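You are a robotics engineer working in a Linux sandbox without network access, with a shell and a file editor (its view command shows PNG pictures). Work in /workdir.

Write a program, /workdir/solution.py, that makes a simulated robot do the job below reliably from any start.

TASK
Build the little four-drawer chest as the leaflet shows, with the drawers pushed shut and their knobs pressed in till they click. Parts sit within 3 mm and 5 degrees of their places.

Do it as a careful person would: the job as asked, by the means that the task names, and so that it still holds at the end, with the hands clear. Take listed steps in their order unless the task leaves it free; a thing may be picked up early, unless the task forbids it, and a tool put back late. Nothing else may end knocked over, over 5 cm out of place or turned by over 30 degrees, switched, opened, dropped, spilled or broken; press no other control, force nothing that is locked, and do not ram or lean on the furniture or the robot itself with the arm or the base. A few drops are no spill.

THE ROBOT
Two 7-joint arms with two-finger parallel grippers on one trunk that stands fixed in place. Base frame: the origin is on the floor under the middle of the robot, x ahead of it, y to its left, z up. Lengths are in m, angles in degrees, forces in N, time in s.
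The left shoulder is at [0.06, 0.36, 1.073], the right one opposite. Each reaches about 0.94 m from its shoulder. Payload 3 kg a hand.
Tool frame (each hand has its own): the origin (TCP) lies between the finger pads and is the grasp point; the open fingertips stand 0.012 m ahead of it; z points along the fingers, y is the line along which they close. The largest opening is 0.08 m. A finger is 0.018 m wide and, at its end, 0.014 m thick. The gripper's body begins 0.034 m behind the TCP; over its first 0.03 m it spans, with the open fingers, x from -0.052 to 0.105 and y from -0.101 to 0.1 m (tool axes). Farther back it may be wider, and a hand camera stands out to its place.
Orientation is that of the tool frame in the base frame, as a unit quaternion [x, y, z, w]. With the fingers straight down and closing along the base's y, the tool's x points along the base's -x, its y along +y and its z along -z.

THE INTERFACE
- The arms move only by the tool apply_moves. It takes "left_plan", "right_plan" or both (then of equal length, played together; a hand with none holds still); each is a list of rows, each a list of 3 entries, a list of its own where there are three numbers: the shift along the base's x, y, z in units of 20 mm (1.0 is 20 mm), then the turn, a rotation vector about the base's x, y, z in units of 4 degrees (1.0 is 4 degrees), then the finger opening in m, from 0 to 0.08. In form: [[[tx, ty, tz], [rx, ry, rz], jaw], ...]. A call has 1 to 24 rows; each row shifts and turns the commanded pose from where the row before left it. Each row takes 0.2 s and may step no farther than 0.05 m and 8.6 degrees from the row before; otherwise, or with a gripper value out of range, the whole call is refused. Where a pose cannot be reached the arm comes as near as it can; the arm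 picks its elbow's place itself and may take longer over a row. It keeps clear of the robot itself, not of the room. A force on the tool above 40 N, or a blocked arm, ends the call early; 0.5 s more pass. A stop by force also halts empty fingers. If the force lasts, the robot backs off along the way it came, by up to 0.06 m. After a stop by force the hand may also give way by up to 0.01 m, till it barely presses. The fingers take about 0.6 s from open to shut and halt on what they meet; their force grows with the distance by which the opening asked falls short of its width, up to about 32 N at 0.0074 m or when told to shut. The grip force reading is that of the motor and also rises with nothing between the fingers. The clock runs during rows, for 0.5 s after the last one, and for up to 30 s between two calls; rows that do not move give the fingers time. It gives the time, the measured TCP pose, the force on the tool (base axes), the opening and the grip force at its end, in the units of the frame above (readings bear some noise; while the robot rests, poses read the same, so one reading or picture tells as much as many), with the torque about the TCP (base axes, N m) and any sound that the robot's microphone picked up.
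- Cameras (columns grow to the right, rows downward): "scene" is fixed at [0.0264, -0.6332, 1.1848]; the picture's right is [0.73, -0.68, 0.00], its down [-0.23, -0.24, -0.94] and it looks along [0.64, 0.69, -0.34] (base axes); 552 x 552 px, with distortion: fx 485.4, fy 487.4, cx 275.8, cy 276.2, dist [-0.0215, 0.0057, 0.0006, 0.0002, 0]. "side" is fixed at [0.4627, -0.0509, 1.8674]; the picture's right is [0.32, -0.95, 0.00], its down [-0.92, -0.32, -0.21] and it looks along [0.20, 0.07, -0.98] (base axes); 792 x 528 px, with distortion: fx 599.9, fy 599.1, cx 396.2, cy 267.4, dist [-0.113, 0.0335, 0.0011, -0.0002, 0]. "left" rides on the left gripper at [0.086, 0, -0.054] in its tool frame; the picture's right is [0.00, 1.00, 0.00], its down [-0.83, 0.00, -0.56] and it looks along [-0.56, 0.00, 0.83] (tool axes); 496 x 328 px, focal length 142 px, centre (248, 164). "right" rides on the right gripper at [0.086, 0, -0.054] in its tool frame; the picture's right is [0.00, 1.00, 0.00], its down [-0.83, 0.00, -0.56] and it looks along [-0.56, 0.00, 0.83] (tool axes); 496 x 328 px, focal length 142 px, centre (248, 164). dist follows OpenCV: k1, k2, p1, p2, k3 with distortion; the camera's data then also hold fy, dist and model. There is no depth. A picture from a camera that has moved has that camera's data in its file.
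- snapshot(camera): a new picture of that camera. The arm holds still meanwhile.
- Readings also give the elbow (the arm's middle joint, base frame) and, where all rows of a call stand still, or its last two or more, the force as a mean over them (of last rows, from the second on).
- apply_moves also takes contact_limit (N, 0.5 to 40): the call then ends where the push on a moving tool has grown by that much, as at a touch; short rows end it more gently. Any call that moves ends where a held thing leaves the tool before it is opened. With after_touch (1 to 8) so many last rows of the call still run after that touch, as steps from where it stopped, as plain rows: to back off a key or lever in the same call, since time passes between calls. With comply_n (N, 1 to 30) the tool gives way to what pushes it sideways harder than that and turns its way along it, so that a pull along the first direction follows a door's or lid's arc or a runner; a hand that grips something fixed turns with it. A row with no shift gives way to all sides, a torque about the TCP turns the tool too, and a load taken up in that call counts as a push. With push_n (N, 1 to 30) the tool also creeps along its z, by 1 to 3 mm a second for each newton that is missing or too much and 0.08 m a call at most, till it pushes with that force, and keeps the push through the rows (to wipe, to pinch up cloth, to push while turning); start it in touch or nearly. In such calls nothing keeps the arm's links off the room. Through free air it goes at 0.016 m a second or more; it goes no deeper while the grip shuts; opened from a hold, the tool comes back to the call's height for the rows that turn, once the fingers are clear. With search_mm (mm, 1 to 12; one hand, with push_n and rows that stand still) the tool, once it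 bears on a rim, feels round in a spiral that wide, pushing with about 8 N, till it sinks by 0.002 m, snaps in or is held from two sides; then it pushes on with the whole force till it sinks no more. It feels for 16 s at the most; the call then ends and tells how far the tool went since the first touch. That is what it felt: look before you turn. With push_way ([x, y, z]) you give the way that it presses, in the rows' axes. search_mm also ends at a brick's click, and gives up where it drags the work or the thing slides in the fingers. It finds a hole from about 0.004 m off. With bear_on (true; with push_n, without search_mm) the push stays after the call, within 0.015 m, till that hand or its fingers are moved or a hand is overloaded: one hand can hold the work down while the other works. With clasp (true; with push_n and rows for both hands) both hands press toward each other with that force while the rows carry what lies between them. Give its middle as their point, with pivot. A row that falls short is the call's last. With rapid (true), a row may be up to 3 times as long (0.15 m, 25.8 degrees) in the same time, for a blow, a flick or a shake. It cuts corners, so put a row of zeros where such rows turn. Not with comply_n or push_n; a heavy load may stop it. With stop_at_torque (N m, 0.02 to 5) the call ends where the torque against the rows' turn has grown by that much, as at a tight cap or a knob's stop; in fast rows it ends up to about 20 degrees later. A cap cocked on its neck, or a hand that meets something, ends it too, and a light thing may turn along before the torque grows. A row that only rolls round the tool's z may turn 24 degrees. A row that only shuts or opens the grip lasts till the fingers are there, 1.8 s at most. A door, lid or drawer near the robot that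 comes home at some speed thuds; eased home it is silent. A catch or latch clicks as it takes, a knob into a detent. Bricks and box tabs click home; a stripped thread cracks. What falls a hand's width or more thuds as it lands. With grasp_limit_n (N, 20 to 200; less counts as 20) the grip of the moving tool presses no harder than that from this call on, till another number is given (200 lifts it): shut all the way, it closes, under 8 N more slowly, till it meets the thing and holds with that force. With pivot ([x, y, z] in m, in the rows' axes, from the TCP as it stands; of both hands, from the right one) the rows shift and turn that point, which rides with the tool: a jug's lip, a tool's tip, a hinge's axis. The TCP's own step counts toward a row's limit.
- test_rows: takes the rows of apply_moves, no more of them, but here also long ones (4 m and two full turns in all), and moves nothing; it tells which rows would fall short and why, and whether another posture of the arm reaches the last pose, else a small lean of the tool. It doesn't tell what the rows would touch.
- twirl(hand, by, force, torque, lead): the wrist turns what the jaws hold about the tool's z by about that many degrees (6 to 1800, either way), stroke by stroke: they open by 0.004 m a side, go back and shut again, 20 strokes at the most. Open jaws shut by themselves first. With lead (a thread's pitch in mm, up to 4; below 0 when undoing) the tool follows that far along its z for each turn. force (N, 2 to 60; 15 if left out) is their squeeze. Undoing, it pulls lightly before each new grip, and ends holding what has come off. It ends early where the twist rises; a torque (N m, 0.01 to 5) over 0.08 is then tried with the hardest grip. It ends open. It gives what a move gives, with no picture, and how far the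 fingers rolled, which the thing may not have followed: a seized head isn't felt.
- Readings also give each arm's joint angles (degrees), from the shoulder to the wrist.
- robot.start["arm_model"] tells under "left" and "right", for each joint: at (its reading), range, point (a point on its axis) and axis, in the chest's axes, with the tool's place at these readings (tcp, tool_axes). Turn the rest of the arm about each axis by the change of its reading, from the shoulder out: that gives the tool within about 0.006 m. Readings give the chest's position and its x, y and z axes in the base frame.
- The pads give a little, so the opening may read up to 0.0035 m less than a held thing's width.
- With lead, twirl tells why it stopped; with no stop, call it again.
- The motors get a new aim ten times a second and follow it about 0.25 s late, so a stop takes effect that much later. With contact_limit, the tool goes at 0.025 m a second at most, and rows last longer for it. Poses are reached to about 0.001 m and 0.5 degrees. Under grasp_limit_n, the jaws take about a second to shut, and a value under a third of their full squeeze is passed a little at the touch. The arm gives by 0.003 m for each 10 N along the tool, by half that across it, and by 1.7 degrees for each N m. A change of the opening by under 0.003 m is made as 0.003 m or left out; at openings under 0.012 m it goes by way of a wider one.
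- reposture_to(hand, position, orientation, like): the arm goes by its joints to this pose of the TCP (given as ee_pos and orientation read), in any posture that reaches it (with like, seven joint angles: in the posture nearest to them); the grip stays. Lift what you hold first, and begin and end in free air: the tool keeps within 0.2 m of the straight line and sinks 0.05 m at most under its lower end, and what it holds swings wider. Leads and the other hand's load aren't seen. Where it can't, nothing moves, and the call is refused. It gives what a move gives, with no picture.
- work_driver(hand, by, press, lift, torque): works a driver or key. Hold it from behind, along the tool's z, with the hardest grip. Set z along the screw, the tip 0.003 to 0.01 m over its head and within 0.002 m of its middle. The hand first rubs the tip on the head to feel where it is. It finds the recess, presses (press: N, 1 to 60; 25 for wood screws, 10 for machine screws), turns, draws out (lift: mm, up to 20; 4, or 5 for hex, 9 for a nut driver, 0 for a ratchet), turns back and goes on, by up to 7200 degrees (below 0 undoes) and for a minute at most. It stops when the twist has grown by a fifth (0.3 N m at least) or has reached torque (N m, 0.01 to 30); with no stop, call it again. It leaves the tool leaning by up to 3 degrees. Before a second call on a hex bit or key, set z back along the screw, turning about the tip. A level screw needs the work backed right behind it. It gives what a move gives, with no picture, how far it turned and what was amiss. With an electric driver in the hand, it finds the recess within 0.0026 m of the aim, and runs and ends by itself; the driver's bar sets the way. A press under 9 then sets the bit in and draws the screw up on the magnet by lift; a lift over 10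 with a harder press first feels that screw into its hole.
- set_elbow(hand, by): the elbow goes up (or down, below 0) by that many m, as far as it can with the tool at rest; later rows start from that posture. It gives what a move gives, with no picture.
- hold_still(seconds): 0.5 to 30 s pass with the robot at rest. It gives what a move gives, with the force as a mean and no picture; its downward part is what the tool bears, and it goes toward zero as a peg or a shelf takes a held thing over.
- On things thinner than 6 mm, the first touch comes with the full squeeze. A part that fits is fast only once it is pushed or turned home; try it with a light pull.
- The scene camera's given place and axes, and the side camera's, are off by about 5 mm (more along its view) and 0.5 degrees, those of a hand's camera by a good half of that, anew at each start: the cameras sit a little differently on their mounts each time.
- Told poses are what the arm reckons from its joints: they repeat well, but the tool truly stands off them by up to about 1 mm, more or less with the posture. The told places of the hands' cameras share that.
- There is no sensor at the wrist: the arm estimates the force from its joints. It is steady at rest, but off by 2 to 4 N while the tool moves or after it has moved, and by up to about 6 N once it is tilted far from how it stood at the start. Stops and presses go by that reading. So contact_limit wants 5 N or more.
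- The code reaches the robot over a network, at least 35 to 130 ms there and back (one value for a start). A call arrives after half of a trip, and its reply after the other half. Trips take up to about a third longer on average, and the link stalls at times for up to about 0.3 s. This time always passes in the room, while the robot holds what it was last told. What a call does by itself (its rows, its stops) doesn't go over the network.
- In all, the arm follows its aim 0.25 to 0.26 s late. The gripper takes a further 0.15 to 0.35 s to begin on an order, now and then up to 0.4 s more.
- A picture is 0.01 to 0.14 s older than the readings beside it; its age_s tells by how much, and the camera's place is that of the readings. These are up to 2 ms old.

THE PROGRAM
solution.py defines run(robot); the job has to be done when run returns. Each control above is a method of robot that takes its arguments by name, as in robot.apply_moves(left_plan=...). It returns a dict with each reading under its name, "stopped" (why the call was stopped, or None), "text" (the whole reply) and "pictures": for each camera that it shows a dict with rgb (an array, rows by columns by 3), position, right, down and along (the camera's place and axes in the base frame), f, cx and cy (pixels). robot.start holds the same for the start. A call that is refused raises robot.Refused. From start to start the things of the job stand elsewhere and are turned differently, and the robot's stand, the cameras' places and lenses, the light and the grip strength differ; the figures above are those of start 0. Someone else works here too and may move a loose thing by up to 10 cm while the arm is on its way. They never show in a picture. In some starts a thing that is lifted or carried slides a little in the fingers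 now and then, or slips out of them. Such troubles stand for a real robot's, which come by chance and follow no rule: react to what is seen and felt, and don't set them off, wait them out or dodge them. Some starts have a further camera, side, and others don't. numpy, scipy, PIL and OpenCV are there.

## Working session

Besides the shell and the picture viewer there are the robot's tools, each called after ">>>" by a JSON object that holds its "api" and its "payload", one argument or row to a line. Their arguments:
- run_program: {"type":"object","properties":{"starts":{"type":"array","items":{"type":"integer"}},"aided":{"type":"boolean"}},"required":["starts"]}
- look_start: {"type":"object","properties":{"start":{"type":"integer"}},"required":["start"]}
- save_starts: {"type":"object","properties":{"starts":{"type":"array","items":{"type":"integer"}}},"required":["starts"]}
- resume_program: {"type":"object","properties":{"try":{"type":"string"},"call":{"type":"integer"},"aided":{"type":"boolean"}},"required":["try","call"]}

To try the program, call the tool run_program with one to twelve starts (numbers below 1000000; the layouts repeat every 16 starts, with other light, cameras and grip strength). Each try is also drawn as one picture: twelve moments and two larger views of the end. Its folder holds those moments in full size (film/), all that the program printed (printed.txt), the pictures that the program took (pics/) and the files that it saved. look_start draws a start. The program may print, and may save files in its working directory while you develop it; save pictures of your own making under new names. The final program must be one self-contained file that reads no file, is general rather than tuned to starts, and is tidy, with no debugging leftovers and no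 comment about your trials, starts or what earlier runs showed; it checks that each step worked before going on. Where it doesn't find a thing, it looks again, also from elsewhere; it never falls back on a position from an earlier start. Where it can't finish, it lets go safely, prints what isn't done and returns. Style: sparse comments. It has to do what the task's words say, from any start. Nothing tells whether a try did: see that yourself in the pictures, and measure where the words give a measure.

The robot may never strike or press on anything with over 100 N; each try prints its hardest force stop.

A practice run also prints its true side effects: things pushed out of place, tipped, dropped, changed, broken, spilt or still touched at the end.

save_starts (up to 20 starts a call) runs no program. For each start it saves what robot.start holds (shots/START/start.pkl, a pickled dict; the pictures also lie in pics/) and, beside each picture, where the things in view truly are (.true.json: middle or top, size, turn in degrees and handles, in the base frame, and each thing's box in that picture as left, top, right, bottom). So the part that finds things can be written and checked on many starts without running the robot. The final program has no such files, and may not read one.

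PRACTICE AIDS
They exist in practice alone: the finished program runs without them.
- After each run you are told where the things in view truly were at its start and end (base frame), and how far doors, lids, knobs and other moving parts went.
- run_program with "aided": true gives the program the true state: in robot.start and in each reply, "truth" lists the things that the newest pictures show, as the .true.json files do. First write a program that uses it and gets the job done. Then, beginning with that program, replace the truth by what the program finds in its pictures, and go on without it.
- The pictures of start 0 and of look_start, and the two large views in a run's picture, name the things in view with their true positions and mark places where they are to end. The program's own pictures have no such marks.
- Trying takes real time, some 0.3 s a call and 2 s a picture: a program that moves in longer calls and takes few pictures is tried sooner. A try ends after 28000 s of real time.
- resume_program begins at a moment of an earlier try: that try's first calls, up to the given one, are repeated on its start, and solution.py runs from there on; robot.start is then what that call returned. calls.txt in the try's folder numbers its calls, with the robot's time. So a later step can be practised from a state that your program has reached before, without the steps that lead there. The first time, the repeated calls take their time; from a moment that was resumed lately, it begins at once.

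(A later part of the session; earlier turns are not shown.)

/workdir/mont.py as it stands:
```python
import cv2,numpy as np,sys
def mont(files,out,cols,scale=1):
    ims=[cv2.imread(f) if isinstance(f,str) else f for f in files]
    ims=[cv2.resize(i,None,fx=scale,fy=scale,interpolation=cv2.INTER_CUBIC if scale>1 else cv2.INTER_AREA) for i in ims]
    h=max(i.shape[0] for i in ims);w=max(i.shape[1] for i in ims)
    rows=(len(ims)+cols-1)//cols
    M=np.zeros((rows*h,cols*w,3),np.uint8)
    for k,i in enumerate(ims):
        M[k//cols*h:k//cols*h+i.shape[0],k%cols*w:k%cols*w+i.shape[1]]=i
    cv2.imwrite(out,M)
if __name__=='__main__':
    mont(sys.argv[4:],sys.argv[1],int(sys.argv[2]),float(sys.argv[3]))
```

```bash
cd /workdir && cat src/b_shapes.py src/d_vision.py src/d_visionb.py
```

```text
# ---------------------------------------------------------------- shapes

class Shape:
    """Boxes (x0, x1, y0, y1, z0, z1), rods and hole rims (axis, centre, radius[, half length]), bare lines. In mm."""

    def __init__(self, boxes=(), rods=(), holes=(), wires=(), step=2.0):
        self.given_rods, self.given_holes = rods, holes
        self.boxes = np.array(boxes, float).reshape(-1, 3, 2) * MM
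        self.rods = [(a, np.array(c) * MM, r * MM, h * MM) for a, c, r, h in rods]
        lines = self._box_edges(step * MM)
        for axis, centre, radius, half in self.rods:
            for sign in (-1, 1):
                end = np.eye(3)[axis] * sign
                lines.append(self._ring(axis, centre + end * half, radius, end, 1))
        for axis, centre, radius in holes:
            centre, side = np.array(centre) * MM, np.eye(3)[axis]
            out = -side if self.holds(centre[None] + side * 2e-4)[0] else side
            lines.append(self._ring(axis, centre, radius * MM, out, 0))
        for a, b in np.array(wires) * MM:
            lines.append((np.linspace(a, b, 8), np.tile(unit(b - a), (8, 1)), np.zeros((8, 3))))
        self.points, self.tangents, self.outward = (np.vstack([l[i] for l in lines]) for i in range(3))
        self.line = np.concatenate([np.full(len(l[0]), i) for i, l in enumerate(lines)])
        self.low, self.high = self.points.min(0), self.points.max(0)
        halves = [(c, np.where(np.arange(3) == a, h, r)) for a, c, r, h in self.rods]
        self.solids = np.vstack([self.boxes] + [np.c_[c - h, c + h][None] for c, h in halves])
        self.middle, self.radius = (self.low + self.high) / 2, np.linalg.norm(self.high - self.low) / 2

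    @staticmethod
    def _ring(axis, centre, radius, end, bulge):
        a = np.linspace(0, 2 * np.pi, 24, endpoint=False)[:, None]
        u, v = np.eye(3)[(axis + 1) % 3], np.eye(3)[(axis + 2) % 3]
        radial = np.cos(a) * u + np.sin(a) * v
        return centre + radius * radial, np.cos(a) * v - np.sin(a) * u, end + bulge * radial

    def _box_edges(self, step):
        spans = {}
        for box, axis in itertools.product(self.boxes, range(3)):
            for a, b in itertools.product(box[(axis + 1) % 3], box[(axis + 2) % 3]):
                spans.setdefault((axis, round(a, 6), round(b, 6)), []).extend(box[axis])
        lines = []
        for (axis, a, b), ends in spans.items():
            t, u, v = np.eye(3)[[axis, (axis + 1) % 3, (axis + 2) % 3]]
            count = max(1, int(round((max(ends) - min(ends)) / step)))
            along = min(ends) + (np.arange(count) + 0.503) / count * (max(ends) - min(ends))
            points = along[:, None] * t + a * u + b * v
            corners = np.array([u + v, u - v, v - u, -u - v])
            filled = np.array([self.holds(points + 5e-5 * c) for c in corners]).T
            keep = filled.sum(1) % 2 == 1
            if keep.any():
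                lines.append((points[keep], np.tile(t, (keep.sum(), 1)), -(filled @ corners)[keep]))
        return lines

    def holds(self, points):
        p = points[:, None]
        return ((p > self.boxes[..., 0]) & (p < self.boxes[..., 1])).all(2).any(1)

    def near(self, points, margin):
        p = points[((points > self.low - margin) & (points < self.high + margin)).all(1)][:, None]
        return ((p > self.solids[..., 0] - margin) & (p < self.solids[..., 1] + margin)).all(2).any()

    def distance(self, points):
        """From points to the shape's bounding box."""
        return np.linalg.norm(points - np.clip(points, self.low, self.high), axis=-1)

    def outline(self, eye):
        """Edge samples as seen from eye: the fixed ones and the rods' two sides."""
        parts = [(self.points, self.tangents, self.outward, self.line)]
        for i, (axis, centre, radius, half) in enumerate(self.rods):
            t = np.eye(3)[axis]
            across = (eye - centre) * (1 - t)
            lean = min(radius / np.linalg.norm(across), 1.0)
            along = np.linspace(-half, half, max(3, int(2 * half / MM)))[1:-1, None] * t
            for sign in (-1, 1):
                out = lean * unit(across) + sign * np.sqrt(1 - lean ** 2) * np.cross(t, unit(across))
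                parts.append((centre + radius * out + along, np.tile(t, (len(along), 1)),
                              np.tile(out, (len(along), 1)), np.full(len(along), 900 + 2 * i + (sign > 0))))
        return [np.concatenate(column) for column in zip(*parts)]

    def hides(self, eye, points):
        hidden = boxes_hide(self.boxes, eye, points)
        for axis, centre, radius, half in self.rods:
            side = np.arange(3) != axis
            o, d = eye - centre, points - eye + 1e-12
            a, b = (d[:, side] ** 2).sum(1), d[:, side] @ o[side]
            root = np.sqrt(np.maximum(b * b - a * (o[side] @ o[side] - radius ** 2), 0))
            caps = (np.array([[-half], [half]]) - o[axis]) / d[:, axis]
            near, far = np.maximum((-b - root) / a, caps.min(0)), np.minimum((root - b) / a, caps.max(0))
            hidden |= (near < far) & (near < 1) & (far > 0)
        return hidden


def boxes_hide(boxes, eye, points):
    t = (boxes[None] - eye[:, None]) / (points - eye + 1e-12)[:, None, :, None]
    near, far = np.minimum(t[..., 0], t[..., 1]).max(2), np.maximum(t[..., 0], t[..., 1]).min(2)
    return ((near < far) & (near < 1) & (far > 0)).any(1)


def touch(a, A, b, B, margin=0.0):
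    """Whether shape a at pose A comes within margin of shape b at pose B."""
    X = inv(A) @ B
    if a.distance(move(X, b.middle)) > b.radius + 2 * abs(margin):
        return False
    return a.near(move(X, b.points), margin) or b.near(move(inv(X), a.points), margin)


def mirrored(boxes):
    return [(-b[1], -b[0]) + tuple(b[2:]) for b in boxes]


def joined(members, step=2.0):
    """One shape of several, each given with a pose that is square to the axes."""
    boxes, rods, holes = [], [], []
    for shape, T in members:
        boxes += [np.sort(move(T, box.T), 0).T.ravel().round(6) / MM for box in shape.boxes]
        for kept, given in ((rods, shape.given_rods), (holes, shape.given_holes)):
            kept += [(np.abs(T[:3, axis]).argmax(), move(T, np.array(centre) * MM) / MM, *sizes)
                     for axis, centre, *sizes in given]
    return Shape(boxes, rods, holes, step=step)


# ---------------------------------------------------------------- vision

MOUNT = frame((0.086, 0, -0.054), np.array([[0, 1, 0], [-0.8269, 0, -0.5624], [-0.5624, 0, 0.8269]]).T)
BODY_ROW = 268
FINGER_LINES = [((10.6, 2, 7.9), (10.6, 13, 7.9)), ((10.6, 8, -3.7), (10.6, 8, 5.9)),
                ((10.6, 13.1, -3.7), (10.6, 13.4, 5.9)), ((10.8, 16.6, -9.7), (11.7, 23.5, -22.2)),
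                ((7.6, 8, -5.7), (-5.4, 8, -5.7)), ((-8.4, 3, -5.7), (-8.4, 8, -5.7))]


class Thing:
    """A part and its pose: in the base frame, or in the tool frame of the hand that holds it."""

    def __init__(self, name, shape, pose=None, hand=None):
        self.name, self.shape, self.pose, self.hand = name, shape, pose, hand
        self.match, self.count = 0.0, 0


class Eye:
    """A hand's camera; its mount is refined from what it sees."""

    def __init__(self, hand):
        self.hand, self.pose = hand, MOUNT.copy()


class View:
    def __init__(self, picture, eye, jaw, other_tool=None):
        self.eye, self.jaw = eye, jaw
        self.rgb = np.asarray(picture["rgb"], np.float32)
        self.rgb = self.rgb * (100 / max(self.rgb[:BODY_ROW].mean(), 20)) ** 0.5
        axes = np.array([picture[k] for k in ("right", "down", "along")]).T
        self.tool = frame(picture["position"], Rotation.from_matrix(axes).as_matrix()) @ inv(MOUNT)
        self.tools = {hand: self.tool if hand == eye.hand else other_tool for hand in HANDS}
        self.f, self.centre = picture["f"], np.array([picture["cx"], picture["cy"]]) - 0.5
        j = jaw / 2 / MM
        finger = [(-10.5, 10.5, j, j + 16, -12, 13), (-12, 12, j + 2, j + 29, -60, -9)]
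        self.fingers = np.array(finger + [(a, b, -d, -c, e, f) for a, b, c, d, e, f in finger]).reshape(-1, 3, 2) * MM

    @property
    def camera(self):
        return self.tool @ self.eye.pose

    def edge_map(self):
        return cv2.GaussianBlur(edge_map(self.rgb), (0, 0), 0.7)

    def parent(self, thing):
        return self.tools[thing.hand] if thing.hand else np.eye(4)

    def placed(self, thing):
        return self.parent(thing) @ thing.pose

    def project(self, points):
        c = move(inv(self.camera), points)
        return c[..., :2] / np.maximum(c[..., 2:], 1e-3) * self.f + self.centre

    def onto_level(self, pixels, z):
        pixels = np.atleast_2d(pixels)
        rays = np.c_[(pixels - self.centre) / self.f, np.ones(len(pixels))] @ self.camera[:3, :3].T
        origin = self.camera[:3, 3]
        return origin + rays * (z - origin[2]) / np.minimum(rays[:, 2:], -1e-3)

    def sees(self, points, things=(), border=4):
        u, v = self.project(points).T
        seen = (u > border) & (u < self.rgb.shape[1] - 1 - border) & (v > border) & (v < BODY_ROW)
        origin = self.camera[:3, 3]
        seen[seen] = ~boxes_hide(self.fingers, self.eye.pose[:3, 3], move(inv(self.tool), points[seen]))
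        for thing in things:
            if thing.pose is None or not seen.any():
                continue
            back = inv(self.placed(thing))
            eye, local = move(back, origin), move(back, points[seen])
            bounds = np.c_[thing.shape.low, thing.shape.high][None]
            hidden = boxes_hide(bounds, eye, local)
            if hidden.any():
                hidden[hidden] = thing.shape.hides(eye, local[hidden])
                seen[seen] = ~hidden
        return seen

    def sample(self, pixels, image=None):
        pixels = pixels.astype(np.float32)
        return cv2.remap(self.rgb if image is None else image, pixels[..., 0], pixels[..., 1], cv2.INTER_CUBIC,
                         borderMode=cv2.BORDER_REPLICATE)

    def edges(self, thing, scene=(), crowd=2.0):
        """The visible edge samples of a thing: own points, pixels, pixel normals, line numbers and axes (3: none)."""
        T = self.placed(thing)
        points, tangents, outward, line = thing.shape.outline(move(inv(T), self.camera[:3, 3]))
        keep = self.sees(move(T, points + 1e-4 * outward), [thing] + [s for s in scene if s is not thing])
        points, tangents, line = points[keep], tangents[keep], line[keep]
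        pixels = self.project(move(T, points))
        step = self.project(move(T, points + MM * tangents)) - pixels
        normals = unit(step)[:, ::-1] * [1, -1]
        keep = np.linalg.norm(step, axis=1) > 0.1
        if crowd and len(pixels) > 1:
            i, j = cKDTree(pixels).query_pairs(crowd + 1.5, output_type="ndarray").T
            gap = np.abs(((pixels[i] - pixels[j]) * normals[i]).sum(1))
            clash = (line[i] != line[j]) & (gap < crowd) & (np.abs((normals[i] * normals[j]).sum(1)) > 0.9)
            keep[i[clash]] = keep[j[clash]] = False
        way = np.where(np.abs(tangents).max(1) > 0.999, np.abs(tangents).argmax(1), 3)
        return points[keep], pixels[keep], normals[keep], line[keep], way[keep]

    def find_edges(self, pixels, normals, line, reach):
        """For each sample, the offset along its normal to the likeliest picture edge, and that edge's strength."""
        offsets = np.arange(-np.ceil(reach) - 1.5, np.ceil(reach) + 1.6, 0.5)
        grid = pixels[:, None] + offsets[None, :, None] * normals[:, None]
        along = normals[:, None, ::-1] * [1, -1]
        profile = sum(self.sample(grid + s * along) for s in (-1, 0, 1)) / 3
        slope = (profile[:, 2:] - profile[:, :-2]) / (0.5 + profile.mean((1, 2), keepdims=True) / 200)
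        total, count = slope.copy(), np.ones(len(slope))
        for k in (1, 2):
            same = (line[k:] == line[:-k]) & (np.linalg.norm(pixels[k:] - pixels[:-k], axis=1) < 7)
            for here, there in ((slice(k, None), slice(None, -k)), (slice(None, -k), slice(k, None))):
                total[here] += slope[there] * same[:, None, None]
                count[here] += same
        size = np.linalg.norm(total, axis=2) / count[:, None]
        before, peak, after = size[:, :-2], size[:, 1:-1], size[:, 2:]
        offsets = offsets[2:-2]
        merit = np.where((peak > before) & (peak >= after), peak ** 0.7 * np.exp(-(offsets / reach) ** 2), 0)
        rows, best = np.arange(len(size)), merit.argmax(1)
        a, b, c = before[rows, best], peak[rows, best], after[rows, best]
        offset = offsets[best] + np.clip(0.25 * (c - a) / np.maximum(2 * b - a - c, 1e-6), -0.25, 0.25)
        return offset, np.where(merit[rows, best] > 0, b, 0)


def edge_map(image):
    """Edges as vectors: their length is the strength, up to 1, their angle twice that of the gradient."""
    soft = cv2.GaussianBlur(image, (0, 0), 0.6)
    gx, gy = (cv2.Sobel(soft, -1, dx, 1 - dx, scale=1 / 8) for dx in (1, 0))
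    size = np.sqrt((gx * gx + gy * gy).sum(2)) + 1e-6
    scale = size * (size + 7 + soft.mean(2) / 14)
    return np.dstack([(gx * gx - gy * gy).sum(2), 2 * (gx * gy).sum(2)]) / scale[..., None]


def doubled(normals):
    return np.c_[normals[:, 0] ** 2 - normals[:, 1] ** 2, 2 * normals[:, 0] * normals[:, 1]]


def sigmas(x, y, z, rx, ry, rz, axes=np.eye(3)):
    """How unsure a pose is, in mm and degrees along and about the axes; as a matrix that makes steps of unit noise."""
    return linalg.block_diag(axes, axes) * np.maximum(np.r_[np.array([x, y, z]) * MM, np.radians([rx, ry, rz])], 1e-6)


ON_BENCH = sigmas(20, 20, 0, 0, 0, 10)


def fit(views, free, scene=(), reaches=(3, 2, 1.2)):
    """Refines the poses of the things and eyes in free ({item: sigmas of its first guess}) from the views' edges."""
    items = list(free)
    things = [t for t in items if isinstance(t, Thing)]
    scene = list(dict.fromkeys(things + list(scene)))
    first = [item.pose.copy() for item in items]
    prior = linalg.block_diag(*(np.linalg.inv(free[item]).T @ np.linalg.inv(free[item]) for item in items))
    for reach in reaches:
        found = []
        for view, thing in itertools.product(views, things):
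            points, pixels, normals, line, way = view.edges(thing, scene)
            if len(points):
                offset, strength = view.find_edges(pixels, normals, line, reach)
                spacing = np.linalg.norm(np.gradient(pixels, axis=0), axis=1) if len(pixels) > 1 else 1
                weight = np.clip((strength - 3) / 15, 0, 1) * np.clip(spacing / 3, 0.1, 1)
                weight /= 1 + 0.13 * np.bincount(line, weight)[line]  # the samples of a line share part of their error
                target, worth = pixels + offset[:, None] * normals, np.bincount(line)[line] ** -0.5
                found.append((view, thing, points, target, normals, weight, strength, way, worth))
        for scale in (reach * 0.6, reach * 0.4, reach * 0.3):
            H = prior.copy()
            g = prior @ np.concatenate([between(T, item.pose) for T, item in zip(first, items)])
            for view, thing, points, target, normals, weight, *_ in found:
                error, blocks = edge_errors(view, thing, points, target, normals)
                J = np.hstack([blocks.get(item, np.zeros((len(error), 6))) for item in items])
                w = weight / (1 + (error / scale) ** 2) ** 2 / 0.7 ** 2
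                H += J.T @ (J * w[:, None])
                g += J.T @ (w * error)
            for item, step in zip(items, np.linalg.solve(H, -g).reshape(-1, 6)):
                item.pose = nudged(item.pose, step)
    for thing in things:
        grade(thing, [f for f in found if f[1] is thing])


def grade(thing, found):
    """Sets a thing's match: the share of its edges that show, with most weight on the way they show least in."""
    thing.match, thing.count = 0.0, sum(len(f[2]) for f in found)
    if found:
        hits = np.concatenate([(np.abs(edge_errors(*f[:5])[0]) < 0.7) & (f[6] > 6) for f in found])
        ways, worth = (np.concatenate([f[i] for f in found]) for i in (7, 8))
        shown, whole = np.bincount(ways, hits * worth), np.bincount(ways, worth)
        telling = whole > 0.08 * whole.sum()
        thing.match = float(2 * shown.sum() / whole.sum() + (shown[telling] / whole[telling]).min()) / 3


def edge_errors(view, thing, points, target, normals):
    T, camera = view.placed(thing), view.camera
    world = move(T, points)
    c = move(inv(camera), world)
    ray = c[:, :2] / c[:, 2:]
    error = ((ray * view.f + view.centre - target) * normals).sum(1)
    slope = (np.c_[normals, -(normals * ray).sum(1)] * view.f / c[:, 2:]) @ camera[:3, :3].T
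    R, Q = view.parent(thing)[:3, :3], view.tool[:3, :3]
    return error, {thing: np.c_[slope @ R, np.cross(world - T[:3, 3], slope) @ R],
                   view.eye: -np.c_[slope @ Q, np.cross(world - camera[:3, 3], slope) @ Q]}


def guesses(views, thing, spread, scene=(), count=3, tries=3000):
    """The few distinct poses within spread of the thing's own whose edges fall best on those of the views."""
    steps = np.random.default_rng(0).uniform(-1, 1, (tries, 6)) @ spread.T
    steps[0] = 0
    turns, score = Rotation.from_rotvec(steps[:, 3:]).as_matrix() @ thing.pose[:3, :3], np.zeros(tries)
    for view in views:
        points, _, normals, line, _ = view.edges(thing, scene, crowd=0)
        if len(points):
            worth = np.cumsum(np.bincount(line)[line] ** -0.5)
            some = np.searchsorted(worth, np.linspace(0, worth[-1], 150))
            placed = points[some] @ turns.transpose(0, 2, 1) + (thing.pose[:3, 3] + steps[:, :3])[:, None]
            found = view.sample(view.project(move(view.parent(thing), placed)), view.edge_map)
            score += (found * doubled(normals[some])).sum((1, 2)) * worth[-1]
    size, best = thing.shape.radius, []
    while len(best) < count and score.max() > -np.inf:
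        best.append(steps[score.argmax()])
        score[np.linalg.norm((steps - best[-1]) * [1, 1, 1, size, size, size], axis=1) < 3 * MM] = -np.inf
    return [nudged(thing.pose, step) for step in best]


def best_fit(views, thing, poses, spread, scene=()):
    """Fits the thing from each of the poses and keeps the outcome that matches best."""
    outcomes = []
    for thing.pose in poses:
        fit(views, {thing: spread}, scene)
        outcomes.append((thing.match, thing.count, thing.pose))
    thing.match, thing.count, thing.pose = max(outcomes, key=lambda o: o[0] * o[1] / (o[1] + 10))
    return thing.match


def locate(views, thing, spread, scene=(), count=3):
    return best_fit(views, thing, guesses(views, thing, spread, scene, count), spread / 2, scene)


def refine(view, thing, near, spreads, scene):
    """Fits the thing where it is thought to be; a pose within one of the spreads has to match clearly better."""
    before = thing.pose
    outcomes = [(best_fit([view], thing, [before], near, scene), 0, thing.pose)]
    for spread in spreads:
        if max(match for match, *_ in outcomes) < 0.85:
            thing.pose = before
            starts = guesses([view], thing, spread, scene)
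            outcomes.append((best_fit([view], thing, starts, near, scene), 0.05 + 0.05 * len(outcomes), thing.pose))
    thing.match, _, thing.pose = max(outcomes, key=lambda o: o[0] - o[1])
    return thing.match


def calibrate_on_fingers(view):
    """Sets the camera's place on its hand from where the fingertips show in the picture."""
    wires = [np.add(line, (0, view.jaw / 2 / MM, 0)) * (1, side, 1) for line in FINGER_LINES for side in (-1, 1)]
    fingers, bare = Thing("fingers", Shape(wires=wires), np.eye(4), view.eye.hand), copy.copy(view)
    bare.fingers = view.fingers[:0]
    starts = guesses([bare], fingers, sigmas(9, 9, 9, 0, 0, 0), tries=8000)
    if best_fit([bare], fingers, starts, sigmas(3, 3, 3, 0, 0, 0)) > 0.4:
        view.eye.pose = inv(fingers.pose) @ view.eye.pose
    return fingers.match


# ---------------------------------------------------------------- searching the bench

class Chart:
    """Views laid onto level planes over a stretch (x0, x1, y0, y1) of a frame."""

    def __init__(self, views, origin, stretch, cell=2 * MM, scene=()):
        self.views, self.origin, self.cell, self.scene = views, origin, cell, scene
        self.corner = np.array([stretch[0], stretch[2]])
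        self.size = (int((stretch[1] - stretch[0]) / cell) // 4 * 4, int((stretch[3] - stretch[2]) / cell) // 4 * 4)
        self.layers = {}

    def points(self, cells, z):
        cells = np.reshape(cells, (-1, 2))
        return move(self.origin, np.c_[self.corner + cells * self.cell, np.full(len(cells), z)])

    def laid(self, view, z, image=None):
        """The view's picture on the plane, and per cell a weight that grows with its sharpness."""
        c = move(inv(view.camera), self.points([(0, 1), (1, 0), (0, 0)], z))
        lens = np.array([[view.f, 0, view.centre[0]], [0, view.f, view.centre[1]], [0, 0, 1]])
        picture = cv2.warpPerspective(view.rgb if image is None else image, lens @ (c - [c[2], c[2], 0 * c[2]]).T,
                                      self.size[::-1], flags=cv2.INTER_LINEAR | cv2.WARP_INVERSE_MAP)
        coarse = np.mgrid[1.5:self.size[0]:4, 1.5:self.size[1]:4].transpose(1, 2, 0)
        points = self.points(coarse, z)
        ray = view.camera[:3, 3] - points
        weight = view.sees(points, self.scene, 8) * (np.maximum(ray[:, 2], 0) / (ray ** 2).sum(1)) ** 3
        return picture, cv2.resize(weight.reshape(coarse.shape[:2]).astype(np.float32), self.size[::-1])

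    def blend(self, z, feature, floor=10.0):
        total = count = 0
        for view in self.views:
            picture, weight = self.laid(view, z)
            total, count = total + feature(picture) * weight[..., None], count + weight[..., None]
        return total / (count + floor)

    def spectrum(self, z):
        level = int(round(z / (2 * MM)))
        if level not in self.layers:
            edges = cv2.GaussianBlur(self.blend(level * 2 * MM, edge_map), (0, 0), 0.7)
            self.layers[level] = fft.fft2(-edges[..., 0] + 1j * edges[..., 1], self.padded)
        return self.layers[level]

    @property
    def padded(self):
        return tuple(fft.next_fast_len(n + 60) for n in self.size)

    def scan(self, shape, rest, yaws, count):
        """The best places (score, pose) for a shape that lies as rest tells, by its upper edges."""
        eye = move(inv(rest), UP * 10)
        points, tangents, outward, _ = shape.outline(eye)
        keep = ~shape.hides(eye, points + 2e-4 * outward) & (np.abs(tangents @ rest[2, :3]) < 0.5)
        keep &= outward @ rest[2, :3] > -0.1
        points, normals = move(rest, points[keep]), tangents[keep] @ rest[:2, :3].T
        bins = np.round((points[:, 2] - points[:, 2].max()) / (7 * MM))
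        groups = [bins == b for b in np.unique(bins) if (bins == b).mean() > 0.12]
        spots, angles = points[:, 0] + 1j * points[:, 1], -(normals[:, 0] + 1j * normals[:, 1]) ** 2
        best, best_yaw = np.full(self.size, -1.0), np.zeros(self.size)
        for yaw in yaws:
            spin, product = np.exp(1j * np.radians(yaw)), 0
            for group in groups:
                cells, stamp = spots[group] * spin / self.cell, np.zeros(self.padded, np.complex64)
                np.add.at(stamp, (np.round(cells.real).astype(int), np.round(cells.imag).astype(int)),
                          angles[group] * spin ** 2)
                product = product + self.spectrum(np.median(points[group, 2])) * fft.fft2(stamp).conj()
            score = fft.ifft2(product).real[:self.size[0], :self.size[1]] / sum(g.sum() for g in groups)
            best_yaw[score > best] = yaw
            best = np.maximum(best, score)
        return [(best[i, j], frame(self.points((i, j), 0)[0], self.origin[:3, :3]) @ turn("z", best_yaw[i, j]) @ rest)
                for i, j in peaks(best, 9, count)]


def peaks(score, width, count):
    cells = np.argwhere((score == ndimage.maximum_filter(score, width)) & (score > 0))
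    return cells[np.argsort(-score[tuple(cells.T)])[:count]]


def greenness(rgb):
    r, g, b = np.log(cv2.GaussianBlur(rgb, (0, 0), 0.8) + 5).transpose(2, 0, 1)
    signs = [(2 * g - r - b - 0.1) / 0.12, (g - r + 0.04) / 0.06, (g - b) / 0.04, (g - 3.6) / 0.3]
    return np.clip(np.min(signs, 0), 0, 1)[..., None]


def find_mat(views, z):
    """The frame at the middle of the mat's front edge, x pointing into the bench; None if no mat shows."""
    chart = Chart(views, np.eye(4), (-0.1, 1.3, -1.1, 1.1), 5 * MM)
    green = ndimage.binary_opening(chart.blend(z, greenness, 0.3)[..., 0] > 0.5)
    labels, _ = ndimage.label(ndimage.binary_dilation(green, iterations=5))
    sizes = np.bincount(labels[green], minlength=1)
    if sizes.max() * chart.cell ** 2 < 0.01:
        return None
    points = chart.points(np.argwhere(green & (labels == sizes.argmax())), z)
    bearing, options = np.degrees(np.arctan2(*points.mean(0)[1::-1])), []
    for yaw in bearing + np.arange(-40, 40.1, 0.5):
        x, y, _ = move(turn("z", -yaw), points).T
        front = np.percentile(x, 0.3)
        middle = np.percentile(y, [1, 99]).mean()
        options.append((np.exp((front - np.maximum(x, front)) / 0.02).sum(), turn("z", yaw) @ frame((front, middle, z))))
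    return max(options, key=lambda o: o[0])[1]


def bench_height(views, mat):
    """The level at which the views agree best on the mat's outline."""
    chart = Chart(views, mat, (-0.2, 0.5, -0.4, 0.4), 4 * MM)
    outlines = [greenness(view.rgb)[..., 0] for view in views]
    levels, scores = np.arange(-0.15, 0.15, 4 * MM), []
    for z in levels:
        laid = [chart.laid(view, z, outline) for view, outline in zip(views, outlines)]
        maps = np.array([(g - cv2.GaussianBlur(g, (0, 0), 2)) * (w > 1) for g, w in laid])
        scores.append((maps.sum(0) ** 2).sum() / ((maps ** 2).sum() + 1e-6))
    return mat[2, 3] + levels[np.argmax(scores)]
```

```bash
cd /workdir && cat lib.py | head -60; cat mall.sh; grep -n "TROUBLE\|# # " runs/027_start12/trace.txt | tr '\n' ';' | cut -c1-2500; echo; python3 tv.py 027_start12 720 800 | head -90
```

```text
import glob,pickle,json
exec(''.join(open(f).read() for f in sorted(glob.glob('/workdir/src/[a-z]_*.py'))))
from mont import mont
def overlay(v,things,scale=3,crop=None,scene=(),dots=True):
    im=np.clip(255*(v.rgb[:,:,::-1]/255.)**0.75,0,255).astype(np.uint8)
    im=cv2.resize(im,None,fx=scale,fy=scale,interpolation=cv2.INTER_CUBIC)
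    allp=[]
    for t in things:
        if t.pose is None: continue
        P,px,n,l,_=v.edges(t,list(things)+list(scene),crowd=0)
        allp.append(px)
        if dots:
            for p in px: cv2.circle(im,tuple(np.round(((p+0.5)*scale-0.5)*16).astype(int)),12,(255,255,0),-1,cv2.LINE_AA,4)
    if crop=='auto':
        a=np.vstack(allp); crop=(max(0,a[:,0].min()-8),a[:,0].max()+8,max(0,a[:,1].min()-8),a[:,1].max()+8) if len(a) else None
    if crop: im=im[int(crop[2]*scale):int(crop[3]*scale),int(crop[0]*scale):int(crop[1]*scale)]
    return np.ascontiguousarray(im[::-1,::-1])
def truth_things(truth):
    out=[]
    for t in [t for t in truth if 'foot_top_z' in t]:
        x,y,z=t['centre']; T=flat(x,y,t['foot_top_z'][0],t['yaw']); n=t['name']
        m={'chest plinth':(PLINTH,mm(0,0,0)),'left side panel':(LEFT_SIDE,mm(-3,0,0)),'right side panel':(RIGHT_SIDE,mm(3,0,0)),'middle panel':(MIDDLE,mm(0,0,0)),'back panel':(BACK,mm(0,0,0)),'dowel':(DOWEL,mm(0,0,0)),'chest top':(TOP,mm(0,0,0)),'small drawer':(DRAWER,mm(0,0,0)),'drawer knob':(KNOB,mm(0,0,10))}
        if n in m: out.append(Thing(n,m[n][0],T@m[n][1]))
    return out
def show(T): 
    return '%s r%s'%(np.round(T[:3,3]*1000,2),np.round(Rotation.from_matrix(T[:3,:3]).as_euler('xyz',degrees=True),2))
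def loadlog(f):
    log=pickle.load(open(f,'rb')); eyes={h:Eye(h) for h in HANDS}
    views=[View(p,eyes[h],r[h+'_gripper_width']) for h,r,p,t in log]
    return log,eyes,views
np.set_printoptions(suppress=True,linewidth=160)
def loadfit(run):
    log,eyes,views=loadlog(run+'/log.pkl')
    th=truth_things(max([l[3] for l in log],key=len))
    E,Ps=pickle.load(open(run+'/fit.pkl','rb'))
    for h in eyes: eyes[h].pose=E[h]
    for t,P in zip(th,Ps): t.pose=P
    return views,th
def fuse(pairs,ax,val,ur,vr,res=0.1,grid=5,dmax=0.2,scene=(),gamma=0.7):
    """pairs (view,thing); plane axis ax = val (mm) in the part's frame"""
    us=np.arange(ur[0],ur[1],res);vs=np.arange(vr[1],vr[0],-res)
    a,b=[i for i in range(3) if i!=ax]
    P=np.zeros((len(vs),len(us),3));P[...,a]=us[None];P[...,b]=vs[:,None];P[...,ax]=val
    S=np.zeros((len(vs),len(us),3));W=np.zeros((len(vs),len(us),1))+1e-9
    for v,t in pairs:
        T=v.placed(t); X=move(T,P*MM); d=X.mean((0,1))-v.camera[:3,3]; D=np.linalg.norm(d)
        if D>dmax: continue
        c=abs(T[:3,ax]@d/D)
        Xs=X[::5,::5]; m=v.sees(Xs.reshape(-1,3),scene).reshape(Xs.shape[:2])
        m=cv2.resize(m.astype(np.float32),X.shape[1::-1])[...,None]*(c/D**2)**3
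        im=v.sample(v.project(X)); S+=im*m; W+=m
    im=np.clip(255*(np.clip(S/W,0,255)/255)**gamma,0,255).astype(np.uint8)[...,::-1].copy()
    for g in np.arange(np.ceil(ur[0]/grid),ur[1]/grid)*grid:
        x=int(round((g-ur[0])/res)); cv2.putText(im,str(int(g)),(x-8,12),0,0.35,(0,255,255))
        for h in np.arange(np.ceil(vr[0]/grid),vr[1]/grid)*grid: cv2.circle(im,(x,int(round((vr[1]-h)/res))),1,(255,255,0),-1)
    for h in np.arange(np.ceil(vr[0]/grid),vr[1]/grid)*grid: cv2.putText(im,str(int(h)),(0,int(round((vr[1]-h)/res))+4),0,0.35,(0,255,255))
    return im
def loadpic(f,eye,jaw=0.08):
    d=json.load(open(f[:-4]+'.json')); d['rgb']=cv2.imread(f)[:,:,::-1]
    return View(d,eye,jaw)
export OMP_NUM_THREADS=1; cd /workdir; (python3 mock.py 0 1 2 3 4 5 6 7 > /tmp/m0.txt 2>&1 &  python3 mock.py 8 9 10 11 12 13 14 15 > /tmp/m1.txt 2>&1; wait); cat /tmp/m0.txt /tmp/m1.txt | sed 's/L:left L:righ L:midd L:back/PANELS/; s/R:knob R:knob R:knob R:knob/KNOBS/; s/ station([0-9 ]*) 0.[0-9]s//; s/hold(-*0 42 t0)/H/g' | cut -c1-400 | head -60
5:# # survey;21:# # bring_plinth;53:# # fit_panel;79:# # fit_panel;105:# # fit_panel;114:# TROUBLE the middle panel slipped out of the fingers;143:# # fit_panel;166:# # fit_dowel;203:# # fit_dowel;241:# # fit_top;250:# TROUBLE the top slipped out of the fingers;277:# # fit_drawer;310:# # fit_drawer;344:# # fit_drawer;381:# # fit_drawer;446:# # fit_knob;449:# TROUBLE no way to take a knob;481:# # fit_knob;537:# # fit_knob;548:# TROUBLE the fingers met something on their way to the knob;593:# TROUBLE the knob was not found;675:# # fit_knob;678:# TROUBLE no way to take a knob;692:# TROUBLE no way to take a knob;699:# TROUBLE no way to take a knob;706:# TROUBLE no way to take a knob;713:# TROUBLE no way to take a knob;720:# TROUBLE no way to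 take a knob;728:# TROUBLE no way to take a knob;

720.4 r n1 {cl: 6} [621.9 -2.6 795.8] r[-179.6 -46.7 -1.2] F[0.8 1.6 -3.5] w163 
721.5 r n3 {cl: 6} [623.1 -2.6 795.9] r[-179.7 -46.5 -1.2] F[-3.5 1.4 -1.9] w163 TOUCH3
722.7 r n3 {p: 9} [623.4 -2.2 796] r[-179.7 -46.4 -1.4] F[-8.6 0.8 -0.5] w163 
723.4 r n1 [623.1 -2.7 795.9] r[-179.7 -46.7 -1.2] F[-2.5 2.5 -1.8] w163 
724.2 r n1 {cl: 6} [620.6 -2.2 795.9] r[-179.7 -46.8 -1.5] F[0.5 -1 -0.7] w163 
725.2 r n3 {cl: 6} [621.7 -1.4 795.7] r[-179.8 -46.8 -1.3] F[-1.5 -1 0.8] w163 TOUCH3
726.4 r n3 {p: 9} [623.3 -1.4 795.9] r[-179.7 -46.6 -1.5] F[-6.3 -2.4 1.2] w163 
727.1 r n1 [622.9 -1.3 795.9] r[-179.8 -46.9 -1.3] F[-0.6 -1.6 0.7] w163 
727.9 r n1 {cl: 6} [620.1 -1.3 796.7] r[-179.8 -46.7 -1.3] F[-0.5 -0.3 -3.3] w163 
729.0 r n3 {cl: 6} [623.4 -1.6 796.8] r[-179.8 -46.8 -1.3] F[-0.6 -0.6 -3.3] w163 TOUCH3
730.2 r n3 {p: 9} [623.8 -1.2 796.9] r[-179.8 -46.4 -1.3] F[-9.6 -2 -3.7] w163 
730.9 r n1 [623.6 -1.5 796.9] r[-179.7 -46.7 -1.5] F[-4.2 -1 -4.9] w163 
732.1 r n2 {cl: 6} [622.6 -1.6 795.8] r[-179.8 -46.7 -1.3] F[-0.8 -1.1 -2.8] w163 TOUCH2
733.2 r n3 {p: 9} [624 -1.1 796] r[-179.7 -46.5 -1.5] F[-8.5 -2.8 -1.8] w163 
734.0 r n1 [623.6 -1.3 795.9] r[-179.8 -46.7 -1.3] F[-1.2 -1.6 -1.5] w163 
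735.1 r n2 {cl: 6} [621.9 -1.8 797] r[-179.7 -46.5 -1.5] F[0.2 -1.8 -4.2] w163 TOUCH2
736.3 r n3 {p: 9} [623.9 -1.1 796.4] r[-179.9 -46.4 -1.4] F[-10.7 -2.4 -3.8] w163 
737.0 r n1 [623.6 -1.9 796.9] r[179.9 -46.7 -1.2] F[-2.4 1.1 -2.4] w163 
738.2 r n2 {cl: 6} [622.8 -1.8 795.9] r[179.7 -46.7 -1.1] F[-1.2 0.8 -1.3] w163 TOUCH2
739.4 r n3 {p: 9} [623.9 -1.3 795.7] r[-179.9 -46.7 -1.4] F[-9.2 -2 1.5] w163 
740.1 r n1 [623.6 -1.3 795.8] r[-179.9 -46.7 -1.4] F[-0.7 1.4 -2.4] w163 
740.8 r n1 {cl: 6} [623.6 -1.7 795.7] r[-179.7 -46.7 -1.5] F[-1.2 1.4 0] w163 
747.6 r n2 {p: 9, S: 3} [624.1 -2 797.2] r[-179.4 -46 -1.6] F[-0.3 -0.4 -4.8] w163 went[0.0001, -0.0004, 0.0013] | stopped in row 2 (right hand): it s
# # fit_knob
# test r n3 right hand would fall short: row 1, 2, 3 (row 1: the arm would meet the other arm; short by 0.159 m and 0.0 de
# test r n4 right hand would fall short: row 1, 2, 3, 4 (row 1: the arm would meet the other arm; short by 0.159 m and 0.0
# test r n4 right hand would fall short: row 1, 2, 3, 4 (row 1: the arm would meet the other arm; short by 0.159 m and 0.0
756.5 r n17 [578.3 -180.8 1061.2] r[-179.5 -46 -1.7] F[-0.2 -0.4 -1.7] w302 
758.5 r repos n0 {hand: right} [585.9 -398 1061] r[-179.9 -47.2 -0.8] F[-0.4 -0.6 -2.9] w302 
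#S v106 knob m0.54 [655.9 -435.8 758.5] r[-90.8] T[0.1 -2.2 -0.5]
#S v107 knob m0.74 [655.8 -435.9 758.5] r[-90.8] T[0.2 -2.1 -0.5]
765.3 r n6 {cl: 6} [637.4 -435.3 775.5] r[179.9 -46.8 -0.8] F[-0.4 -0.6 -0.5] w302 the right forearm leant on something, up to 22 N | stopped in row 6
# TROUBLE the fingers met something on their way to the knob
766.9 l n5 [731.2 -38.2 924.8] r[-179.9 -0.8 -31] F[-1.1 -0.8 -1.5] w000 
768.2 r set_e n0 {hand: right, by: 0.25} [637.9 -435.1 775.1] r[-180 -46.9 -0.9] F[0.4 0.6 -1.9] w302 right hand out of reach, approached as far as th
# test l n3 left hand would fall short: row 1, 2, 3 (row 1: the arm is stretched; short by 0.011 m and 0.0 degrees; anothe
# test l n4 left hand would fall short: row 1, 3, 4 (row 1: the arm is stretched; short by 0.011 m and 0.0 degrees; anothe
# test l n4 left hand would fall short: row 1, 2, 3, 4 (row 1: the arm is stretched; short by 0.011 m and 0.0 degrees; ano
# test l n3 left hand would fall short: row 2, 3 (row 2: joint 7 at its end (1 is at the shoulder); short by 0.288 m and 8
# test l n4 left hand would fall short: row 3, 4 (row 3: joint 7 at its end (1 is at the shoulder); short by 0.314 m and 5
# test l n4 left hand would fall short: row 2, 3, 4 (row 2: joint 7 at its end (1 is at the shoulder); short by 0.151 m an
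# noroute l [409.9 359.1 1090.5] r[180 0 179.9]
771.6 l n12 [645 -37.4 1060.8] r[-179.8 -0.8 -31] F[0.5 -0.8 -1.5] w000 
776.5 l repos n0 {hand: left} [410 358.9 1090.2] r[179.9 0.2 179.7] F[-1 0.3 0.6] w000 
780.0 r n10 [637.1 -435.9 1060.7] r[-180 -46.8 -0.9] F[-0.6 -1.2 -1.8] w302 
785.4 r repos n0 {hand: right} [643.2 -435.4 1059.9] r[-179.8 10 119.8] F[0.5 -0.9 -0.3] w302 
```

```bash
cd /workdir && python3 tv.py 027_start12 751 769 q | cut -c1-190; sed -n 446,460p runs/027_start12/trace.txt | cut -c1-260; sed -n 675,700p runs/027_start12/trace.txt | cut -c1-260; grep -h "leant\|forearm\|elbow" runs/02[67]*/trace.txt | grep -v set_e | cut -c1-250 | head; cat src/e_kin.py
```

```text
756.5 r n17 [578.3 -180.8 1061.2] r[-179.5 -46 -1.7] e[11 -39 140] q[58 -11 -42 140 -82 18 -90]
758.5 r repos n0 {hand: right} [585.9 -398 1061] r[-179.9 -47.2 -0.8] e[12 -39 139] q[13 -4 -28 130 -130 -12 -61]
761.6 r n10 [585.9 -435.3 824] r[180 -46.9 -0.5] e[15 -65 120] q[93 -59 -116 135 -152 29 -85]
#S v106 knob m0.54 [655.9 -435.8 758.5] r[-90.8] T[0.1 -2.2 -0.5] 
763.5 r n6 [623.6 -435.9 789.8] r[179.9 -46.9 -1] e[18 -65 117] q[100 -66 -120 126 -153 30 -86]
#S v107 knob m0.74 [655.8 -435.9 758.5] r[-90.8] T[0.2 -2.1 -0.5] 
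765.3 r n6 {cl: 6} [637.4 -435.3 775.5] r[179.9 -46.8 -0.8] e[20 -65 115] q[103 -68 -122 123 -154 30 -87]
# TROUBLE the fingers met something on their way to the knob 
766.9 l n5 [731.2 -38.2 924.8] r[-179.9 -0.8 -31] e[32 21 120] q[28 53 5 58 -5 68 -178]
768.2 r set_e n0 {hand: right, by: 0.25} [637.9 -435.1 775.1] r[-180 -46.9 -0.9] e[25 -58 123] q[119 -51 -134 120 -163 22 -58]
# test l n3 left hand would fall short: row 1, 2, 3 (row 1: the arm is stretched; short by 0.011 m and 0.0 degrees; anothe 
# test l n4 left hand would fall short: row 1, 3, 4 (row 1: the arm is stretched; short by 0.011 m and 0.0 degrees; anothe 
# test l n4 left hand would fall short: row 1, 2, 3, 4 (row 1: the arm is stretched; short by 0.011 m and 0.0 degrees; ano 
# test l n3 left hand would fall short: row 2, 3 (row 2: joint 7 at its end (1 is at the shoulder); short by 0.288 m and 8 
# test l n4 left hand would fall short: row 3, 4 (row 3: joint 7 at its end (1 is at the shoulder); short by 0.314 m and 5 
# test l n4 left hand would fall short: row 2, 3, 4 (row 2: joint 7 at its end (1 is at the shoulder); short by 0.151 m an 
# noroute l [409.9 359.1 1090.5] r[180 0 179.9] 
# # fit_knob
641.2 r set_e n0 {'hand': 'right', 'by': 0.25} [574.5 -68.1 839.5] r[179.9 -46.8  -1. ] F[-1.6  0.  -2.5] w0.0000 right hand out of reach, approached as far as the arm can: row 1 @e[28, -32, 132] q[1, 29, 31, 126, -119, 36, -46]
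642.8 l apply n5  [728.4 -35.9 908.7] r[179.6   0.  -30.9] F[ 0.4 -0.7 -1.4] w0.0000  @e[32, 21, 119] q[29, 54, 4, 60, -3, 66, -179]
# TROUBLE no way to take a knob
# test r n3 right hand would fall short: row 1, 2, 3 (row 1: the arm would meet the other arm; short by 0.157 m and 0.0 de
# test r n4 right hand would fall short: row 1, 2, 3, 4 (row 1: the arm would meet the other arm; short by 0.157 m and 0.0
# test r n4 right hand would fall short: row 1, 2, 3, 4 (row 1: the arm would meet the other arm; short by 0.157 m and 0.0
648.4 r apply n24  [ 416.8 -350.8  837.7] r[-177.1    0.1 -173.8] F[0.2 0.5 0. ] w0.0000  @e[14, -36, 139] q[-25, 0, 26, 164, -10, 16, 4]
651.3 r apply n12  [ 410.5 -361.1 1090.3] r[-179.5    0.   179.9] F[ 0.4 -1.4 -1.5] w0.0000  @e[-6, -28, 137] q[-22, -39, 19, 150, 12, 68, -11]
652.4 l apply n2  [727.8 -35.9 934. ] r[-179.9   -0.1  -30.9] F[0.  0.7 0.4] w0.0000  @e[32, 21, 120] q[29, 52, 4, 59, -3, 69, -179]
# sight v96 plinth m0.88 [686.4 -35.8 740.6] r[  0.    0.  -90.7] TRUE[-0.4  0.8 -0.6]
654.3 l apply n6  [727.9 -36.3 891.6] r[-179.9   -0.1  -30.9] F[ 0.1 -0.3  0.6] w0.0000  @e[33, 21, 119] q[28, 55, 4, 60, -4, 65, -179]
655.6 l apply n3 {'contact_limit': 6} [727.8 -36.5 885.1] r[-179.9    0.   -30.9] F[-0.5 -0.1  1.1] w0.0000 stopped in row 3 (left hand): the force on the tool changed by as much as was asked; the commanded pose now lies on the row's line, as far along as the 
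657.0 l apply n4 {'push_n': 26, 'push_way': [-0.0, -0.0, -1.0], 'bear_on': True} [728.2 -37.7 885.2] r[-179.9   -0.3  -31. ] F[-7.2  3.4 24.5] w0.0000  @e[33, 21, 118] q[28, 56, 4, 60, -4, 64, -179]
662.5 r apply n24  [ 578.2 -224.6 1091. ] r[-176.2  -47.2   -9.5] F[-2.4 -1.3 -2.7] w0.0300  @e[6, -33, 140] q[-11, -15, 21, 145, -60, 7, -104]
# # fit_knob
1058.8 r set_e n0 {'hand': 'right', 'by': 0.25} [583.1 -69.  795.1] r[-180.   -46.8   -1.5] F[ 0.  -1.6 -2.1] w0.0305 right hand out of reach, approached as far as the arm can: row 1 @e[30, -31, 128] q[3, 36, 28, 122, -124, 38, -42]
1060.4 l apply n5  [730.8 -38.  908.4] r[-179.8    0.1  -31.1] F[-0.4 -1.1  0.2] w0.0000  @e[33, 21, 119] q[29, 55, 4, 58, -3, 67, -179]
# TROUBLE no way to take a knob
# test r n3 right hand would fall short: row 1, 2, 3 (row 1: the arm would meet the other arm; short by 0.158 m and 0.0 de
# test r n4 right hand would fall short: row 1, 2, 3, 4 (row 1: the arm would meet the other arm; short by 0.158 m and 0.0
# test r n4 right hand would fall short: row 1, 2, 3, 4 (row 1: the arm would meet the other arm; short by 0.158 m and 0.0
1066.0 r apply n24  [ 416.  -351.1  794.4] r[-177.1   -0.2 -173.8] F[ 1.1 -1.  -0.7] w0.0305  @e[19, -41, 137] q[-36, 12, 29, 160, -44, 12, 30]
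1069.4 r apply n13  [ 408.9 -362.2 1089.8] r[-179.7   -0.2  179.7] F[ 0.3 -1.7 -0.4] w0.0305  @e[-4, -22, 135] q[-39, -44, 33, 149, 24, 72, -21]
1070.9 r apply n1  [ 409.5 -360.  1090.8] r[179.9   0.1 179.7] F[ 1.  -2.8 -0.8] w0.0305  @e[-5, -22, 135] q[-39, -44, 33, 149, 24, 72, -21]
1072.0 l apply n2  [732.5 -39.3 934. ] r[-179.8    0.1  -31.1] F[-0.2  0.1  1.1] w0.0000  @e[33, 21, 119] q[29, 54, 4, 55, -4, 71, -179]
# sight v155 plinth m0.77 [690.8 -38.2 740.2] r[  0.   0. -91.] TRUE[-0.8  0.2 -0.2]
1074.5 l apply n6  [733.  -39.  892.4] r[-179.8    0.1  -31.1] F[ 0.8 -0.7  0.1] w0.0000  @e[33, 21, 118] q[28, 57, 4, 57, -4, 66, -179]
1075.8 l apply n3 {'contact_limit': 6} [732.9 -38.9 885.2] r[-179.9    0.1  -31.1] F[1.  1.5 0.3] w0.0000 stopped in row 3 (left hand): the force on the tool changed by as much as was asked; the commanded pose now lies on the row's line, as far along as the to
1077.2 l apply n4 {'push_n': 26, 'push_way': [-0.0, -0.0, -1.0], 'bear_on': True} [733.3 -39.6 885. ] r[-179.9   -0.3  -31.1] F[-5.6  4.9 25.1] w0.0000  @e[33, 21, 117] q[28, 58, 4, 57, -4, 66, -179]
1078.6 r set_e n0 {'hand': 'right', 'by': 0.25} [ 408.6 -360.1 1090.8] r[179.9   0.1 179.7] F[ 0.5 -1.1  0.3] w0.0305 right hand out of reach, approached as far as the arm can: row 1 @e[-6, -31, 137] q[-14, -38, 12, 150, 8, 67, -7]
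1080.1 l apply n5  [732.9 -38.9 907.5] r[-179.9    0.   -31.2] F[-0.7 -0.1 -0.5] w0.0000  @e[33, 21, 118] q[28, 56, 5, 56, -4, 68, -179]
# TROUBLE no way to take a knob
1081.2 l apply n2  [732.8 -39.1 935.5] r[-179.9    0.   -31.1] F[-1.1 -1.3 -0.8] w0.0000  @e[33, 21, 119] q[28, 54, 5, 55, -5, 71, -179]
# sight v156 plinth m0.87 [691.  -38.2 740.3] r[  0.   0. -91.] TRUE[-1.   0.2 -0.3]
1083.1 l apply n6  [732.2 -39.1 893. ] r[-179.9    0.   -31.2] F[ 0.  -1.5 -0.6] w0.0000  @e[33, 21, 118] q[28, 57, 6, 57, -5, 66, -178]
1084.3 l apply n3 {'contact_limit': 6} [732.  -38.9 885.2] r[-179.9    0.1  -31.1] F[-0.7 -1.3  1.4] w0.0000 stopped in row 3 (left hand): the force on the tool changed by as much as was asked; the commanded pose now lies on the row's line, as far along as the
1085.7 l apply n4 {'push_n': 26, 'push_way': [-0.0, -0.0, -1.0], 'bear_on': True} [733.  -40.2 885.2] r[-179.9   -0.2  -31.2] F[-6.8  2.6 25. ] w0.0000  @e[33, 21, 117] q[27, 58, 6, 57, -5, 66, -178]
1087.2 l apply n5  [732.1 -38.7 908.7] r[-179.9   -0.2  -31.2] F[-1.2 -0.8 -0.6] w0.0000  @e[33, 21, 119] q[27, 55, 6, 57, -6, 67, -178]
# TROUBLE no way to take a knob
1088.3 l apply n2  [733.4 -39.7 935.3] r[179.6   0.2 -30.7] F[-0.3 -0.8 -1.2] w0.0000  @e[33, 21, 119] q[27, 55, 7, 54, -5, 72, -178]
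765.3 r apply n6 {'contact_limit': 6} [ 637.4 -435.3  775.5] r[179.9 -46.8  -0.8] F[-0.4 -0.6 -0.5] w0.0302 the right forearm leant on something, up to 22 N | stopped in row 6 (right hand): the arm was blocked; the commanded pose is now the measured 

# ---------------------------------------------------------------- kinematics

class Chain:
    """An arm's joints, from the robot's own arm model."""

    def __init__(self, model, chest):
        self.points = move(chest, np.array(model["point"]))
        self.axes = unit(np.array(model["axis"])) @ chest[:3, :3].T
        self.zero = np.radians(model["at"])
        self.limits = np.radians(model["range"])
        self.tool = chest @ frame(model["tcp"], Rotation.from_matrix(np.array(model["tool_axes"]).T).as_matrix())
        self.shoulder = self.points[1]
        self.cross = np.array([np.cross(np.eye(3), a) for a in self.axes])

    def forward(self, q):
        """For postures (n, 7) in radians: the tool's axes and place, and each joint's point and axis."""
        R, p = np.tile(np.eye(3), (len(q), 1, 1)), np.zeros((len(q), 3))
        points, axes = [], []
        for point, axis, K, a in zip(self.points, self.axes, self.cross, (q - self.zero).T[..., None, None]):
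            points.append(R @ point + p)
            axes.append(R @ axis)
            R = R @ (np.eye(3) + np.sin(a) * K + (1 - np.cos(a)) * (K @ K))
            p = points[-1] - R @ point
        return R @ self.tool[:3, :3], R @ self.tool[:3, 3] + p, np.stack(points, 1), np.stack(axes, 1)

    def solve(self, T, q, rounds):
        """Postures near q (n, 7) that reach T, eased off the joints' limits, and which of them do."""
        low, high = self.limits[:, 0] + 0.45, self.limits[:, 1] - 0.45
        for left in range(rounds, -7, -1):
            R, p, points, axes = self.forward(q)
            error = np.c_[T[:3, 3] - p, 0.3 * Rotation.from_matrix(T[:3, :3] @ R.transpose(0, 2, 1)).as_rotvec()]
            size = np.linalg.norm(error, axis=1)
            if left == -6 or left < 3 and ((size < 1e-3) | (size > 0.02)).all():
                return q, size < 2e-3, points
            J = np.concatenate([np.cross(axes, p[:, None] - points), 0.3 * axes], 2)
            ease = 0.1 * (np.clip(q, low, high) - q - 0.1 * q * (np.arange(7) == 2))[:, None] * (left > 2)
            error = error * np.minimum(1, 0.12 / (size + 1e-9))[:, None] - (ease @ J)[:, 0]
            step = J @ np.linalg.solve(J.transpose(0, 2, 1) @ J + 2e-4 * np.eye(6), error[..., None])
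            q = np.clip(q + step[..., 0] + ease[:, 0], *self.limits.T)

    def margin(self, q):
        """Degrees left to the nearest joint limit or to the stretched elbow."""
        return np.degrees(np.minimum(np.minimum(q - self.limits[:, 0], self.limits[:, 1] - q).min(1),
                                     q[:, 3] - np.radians(27)))
```

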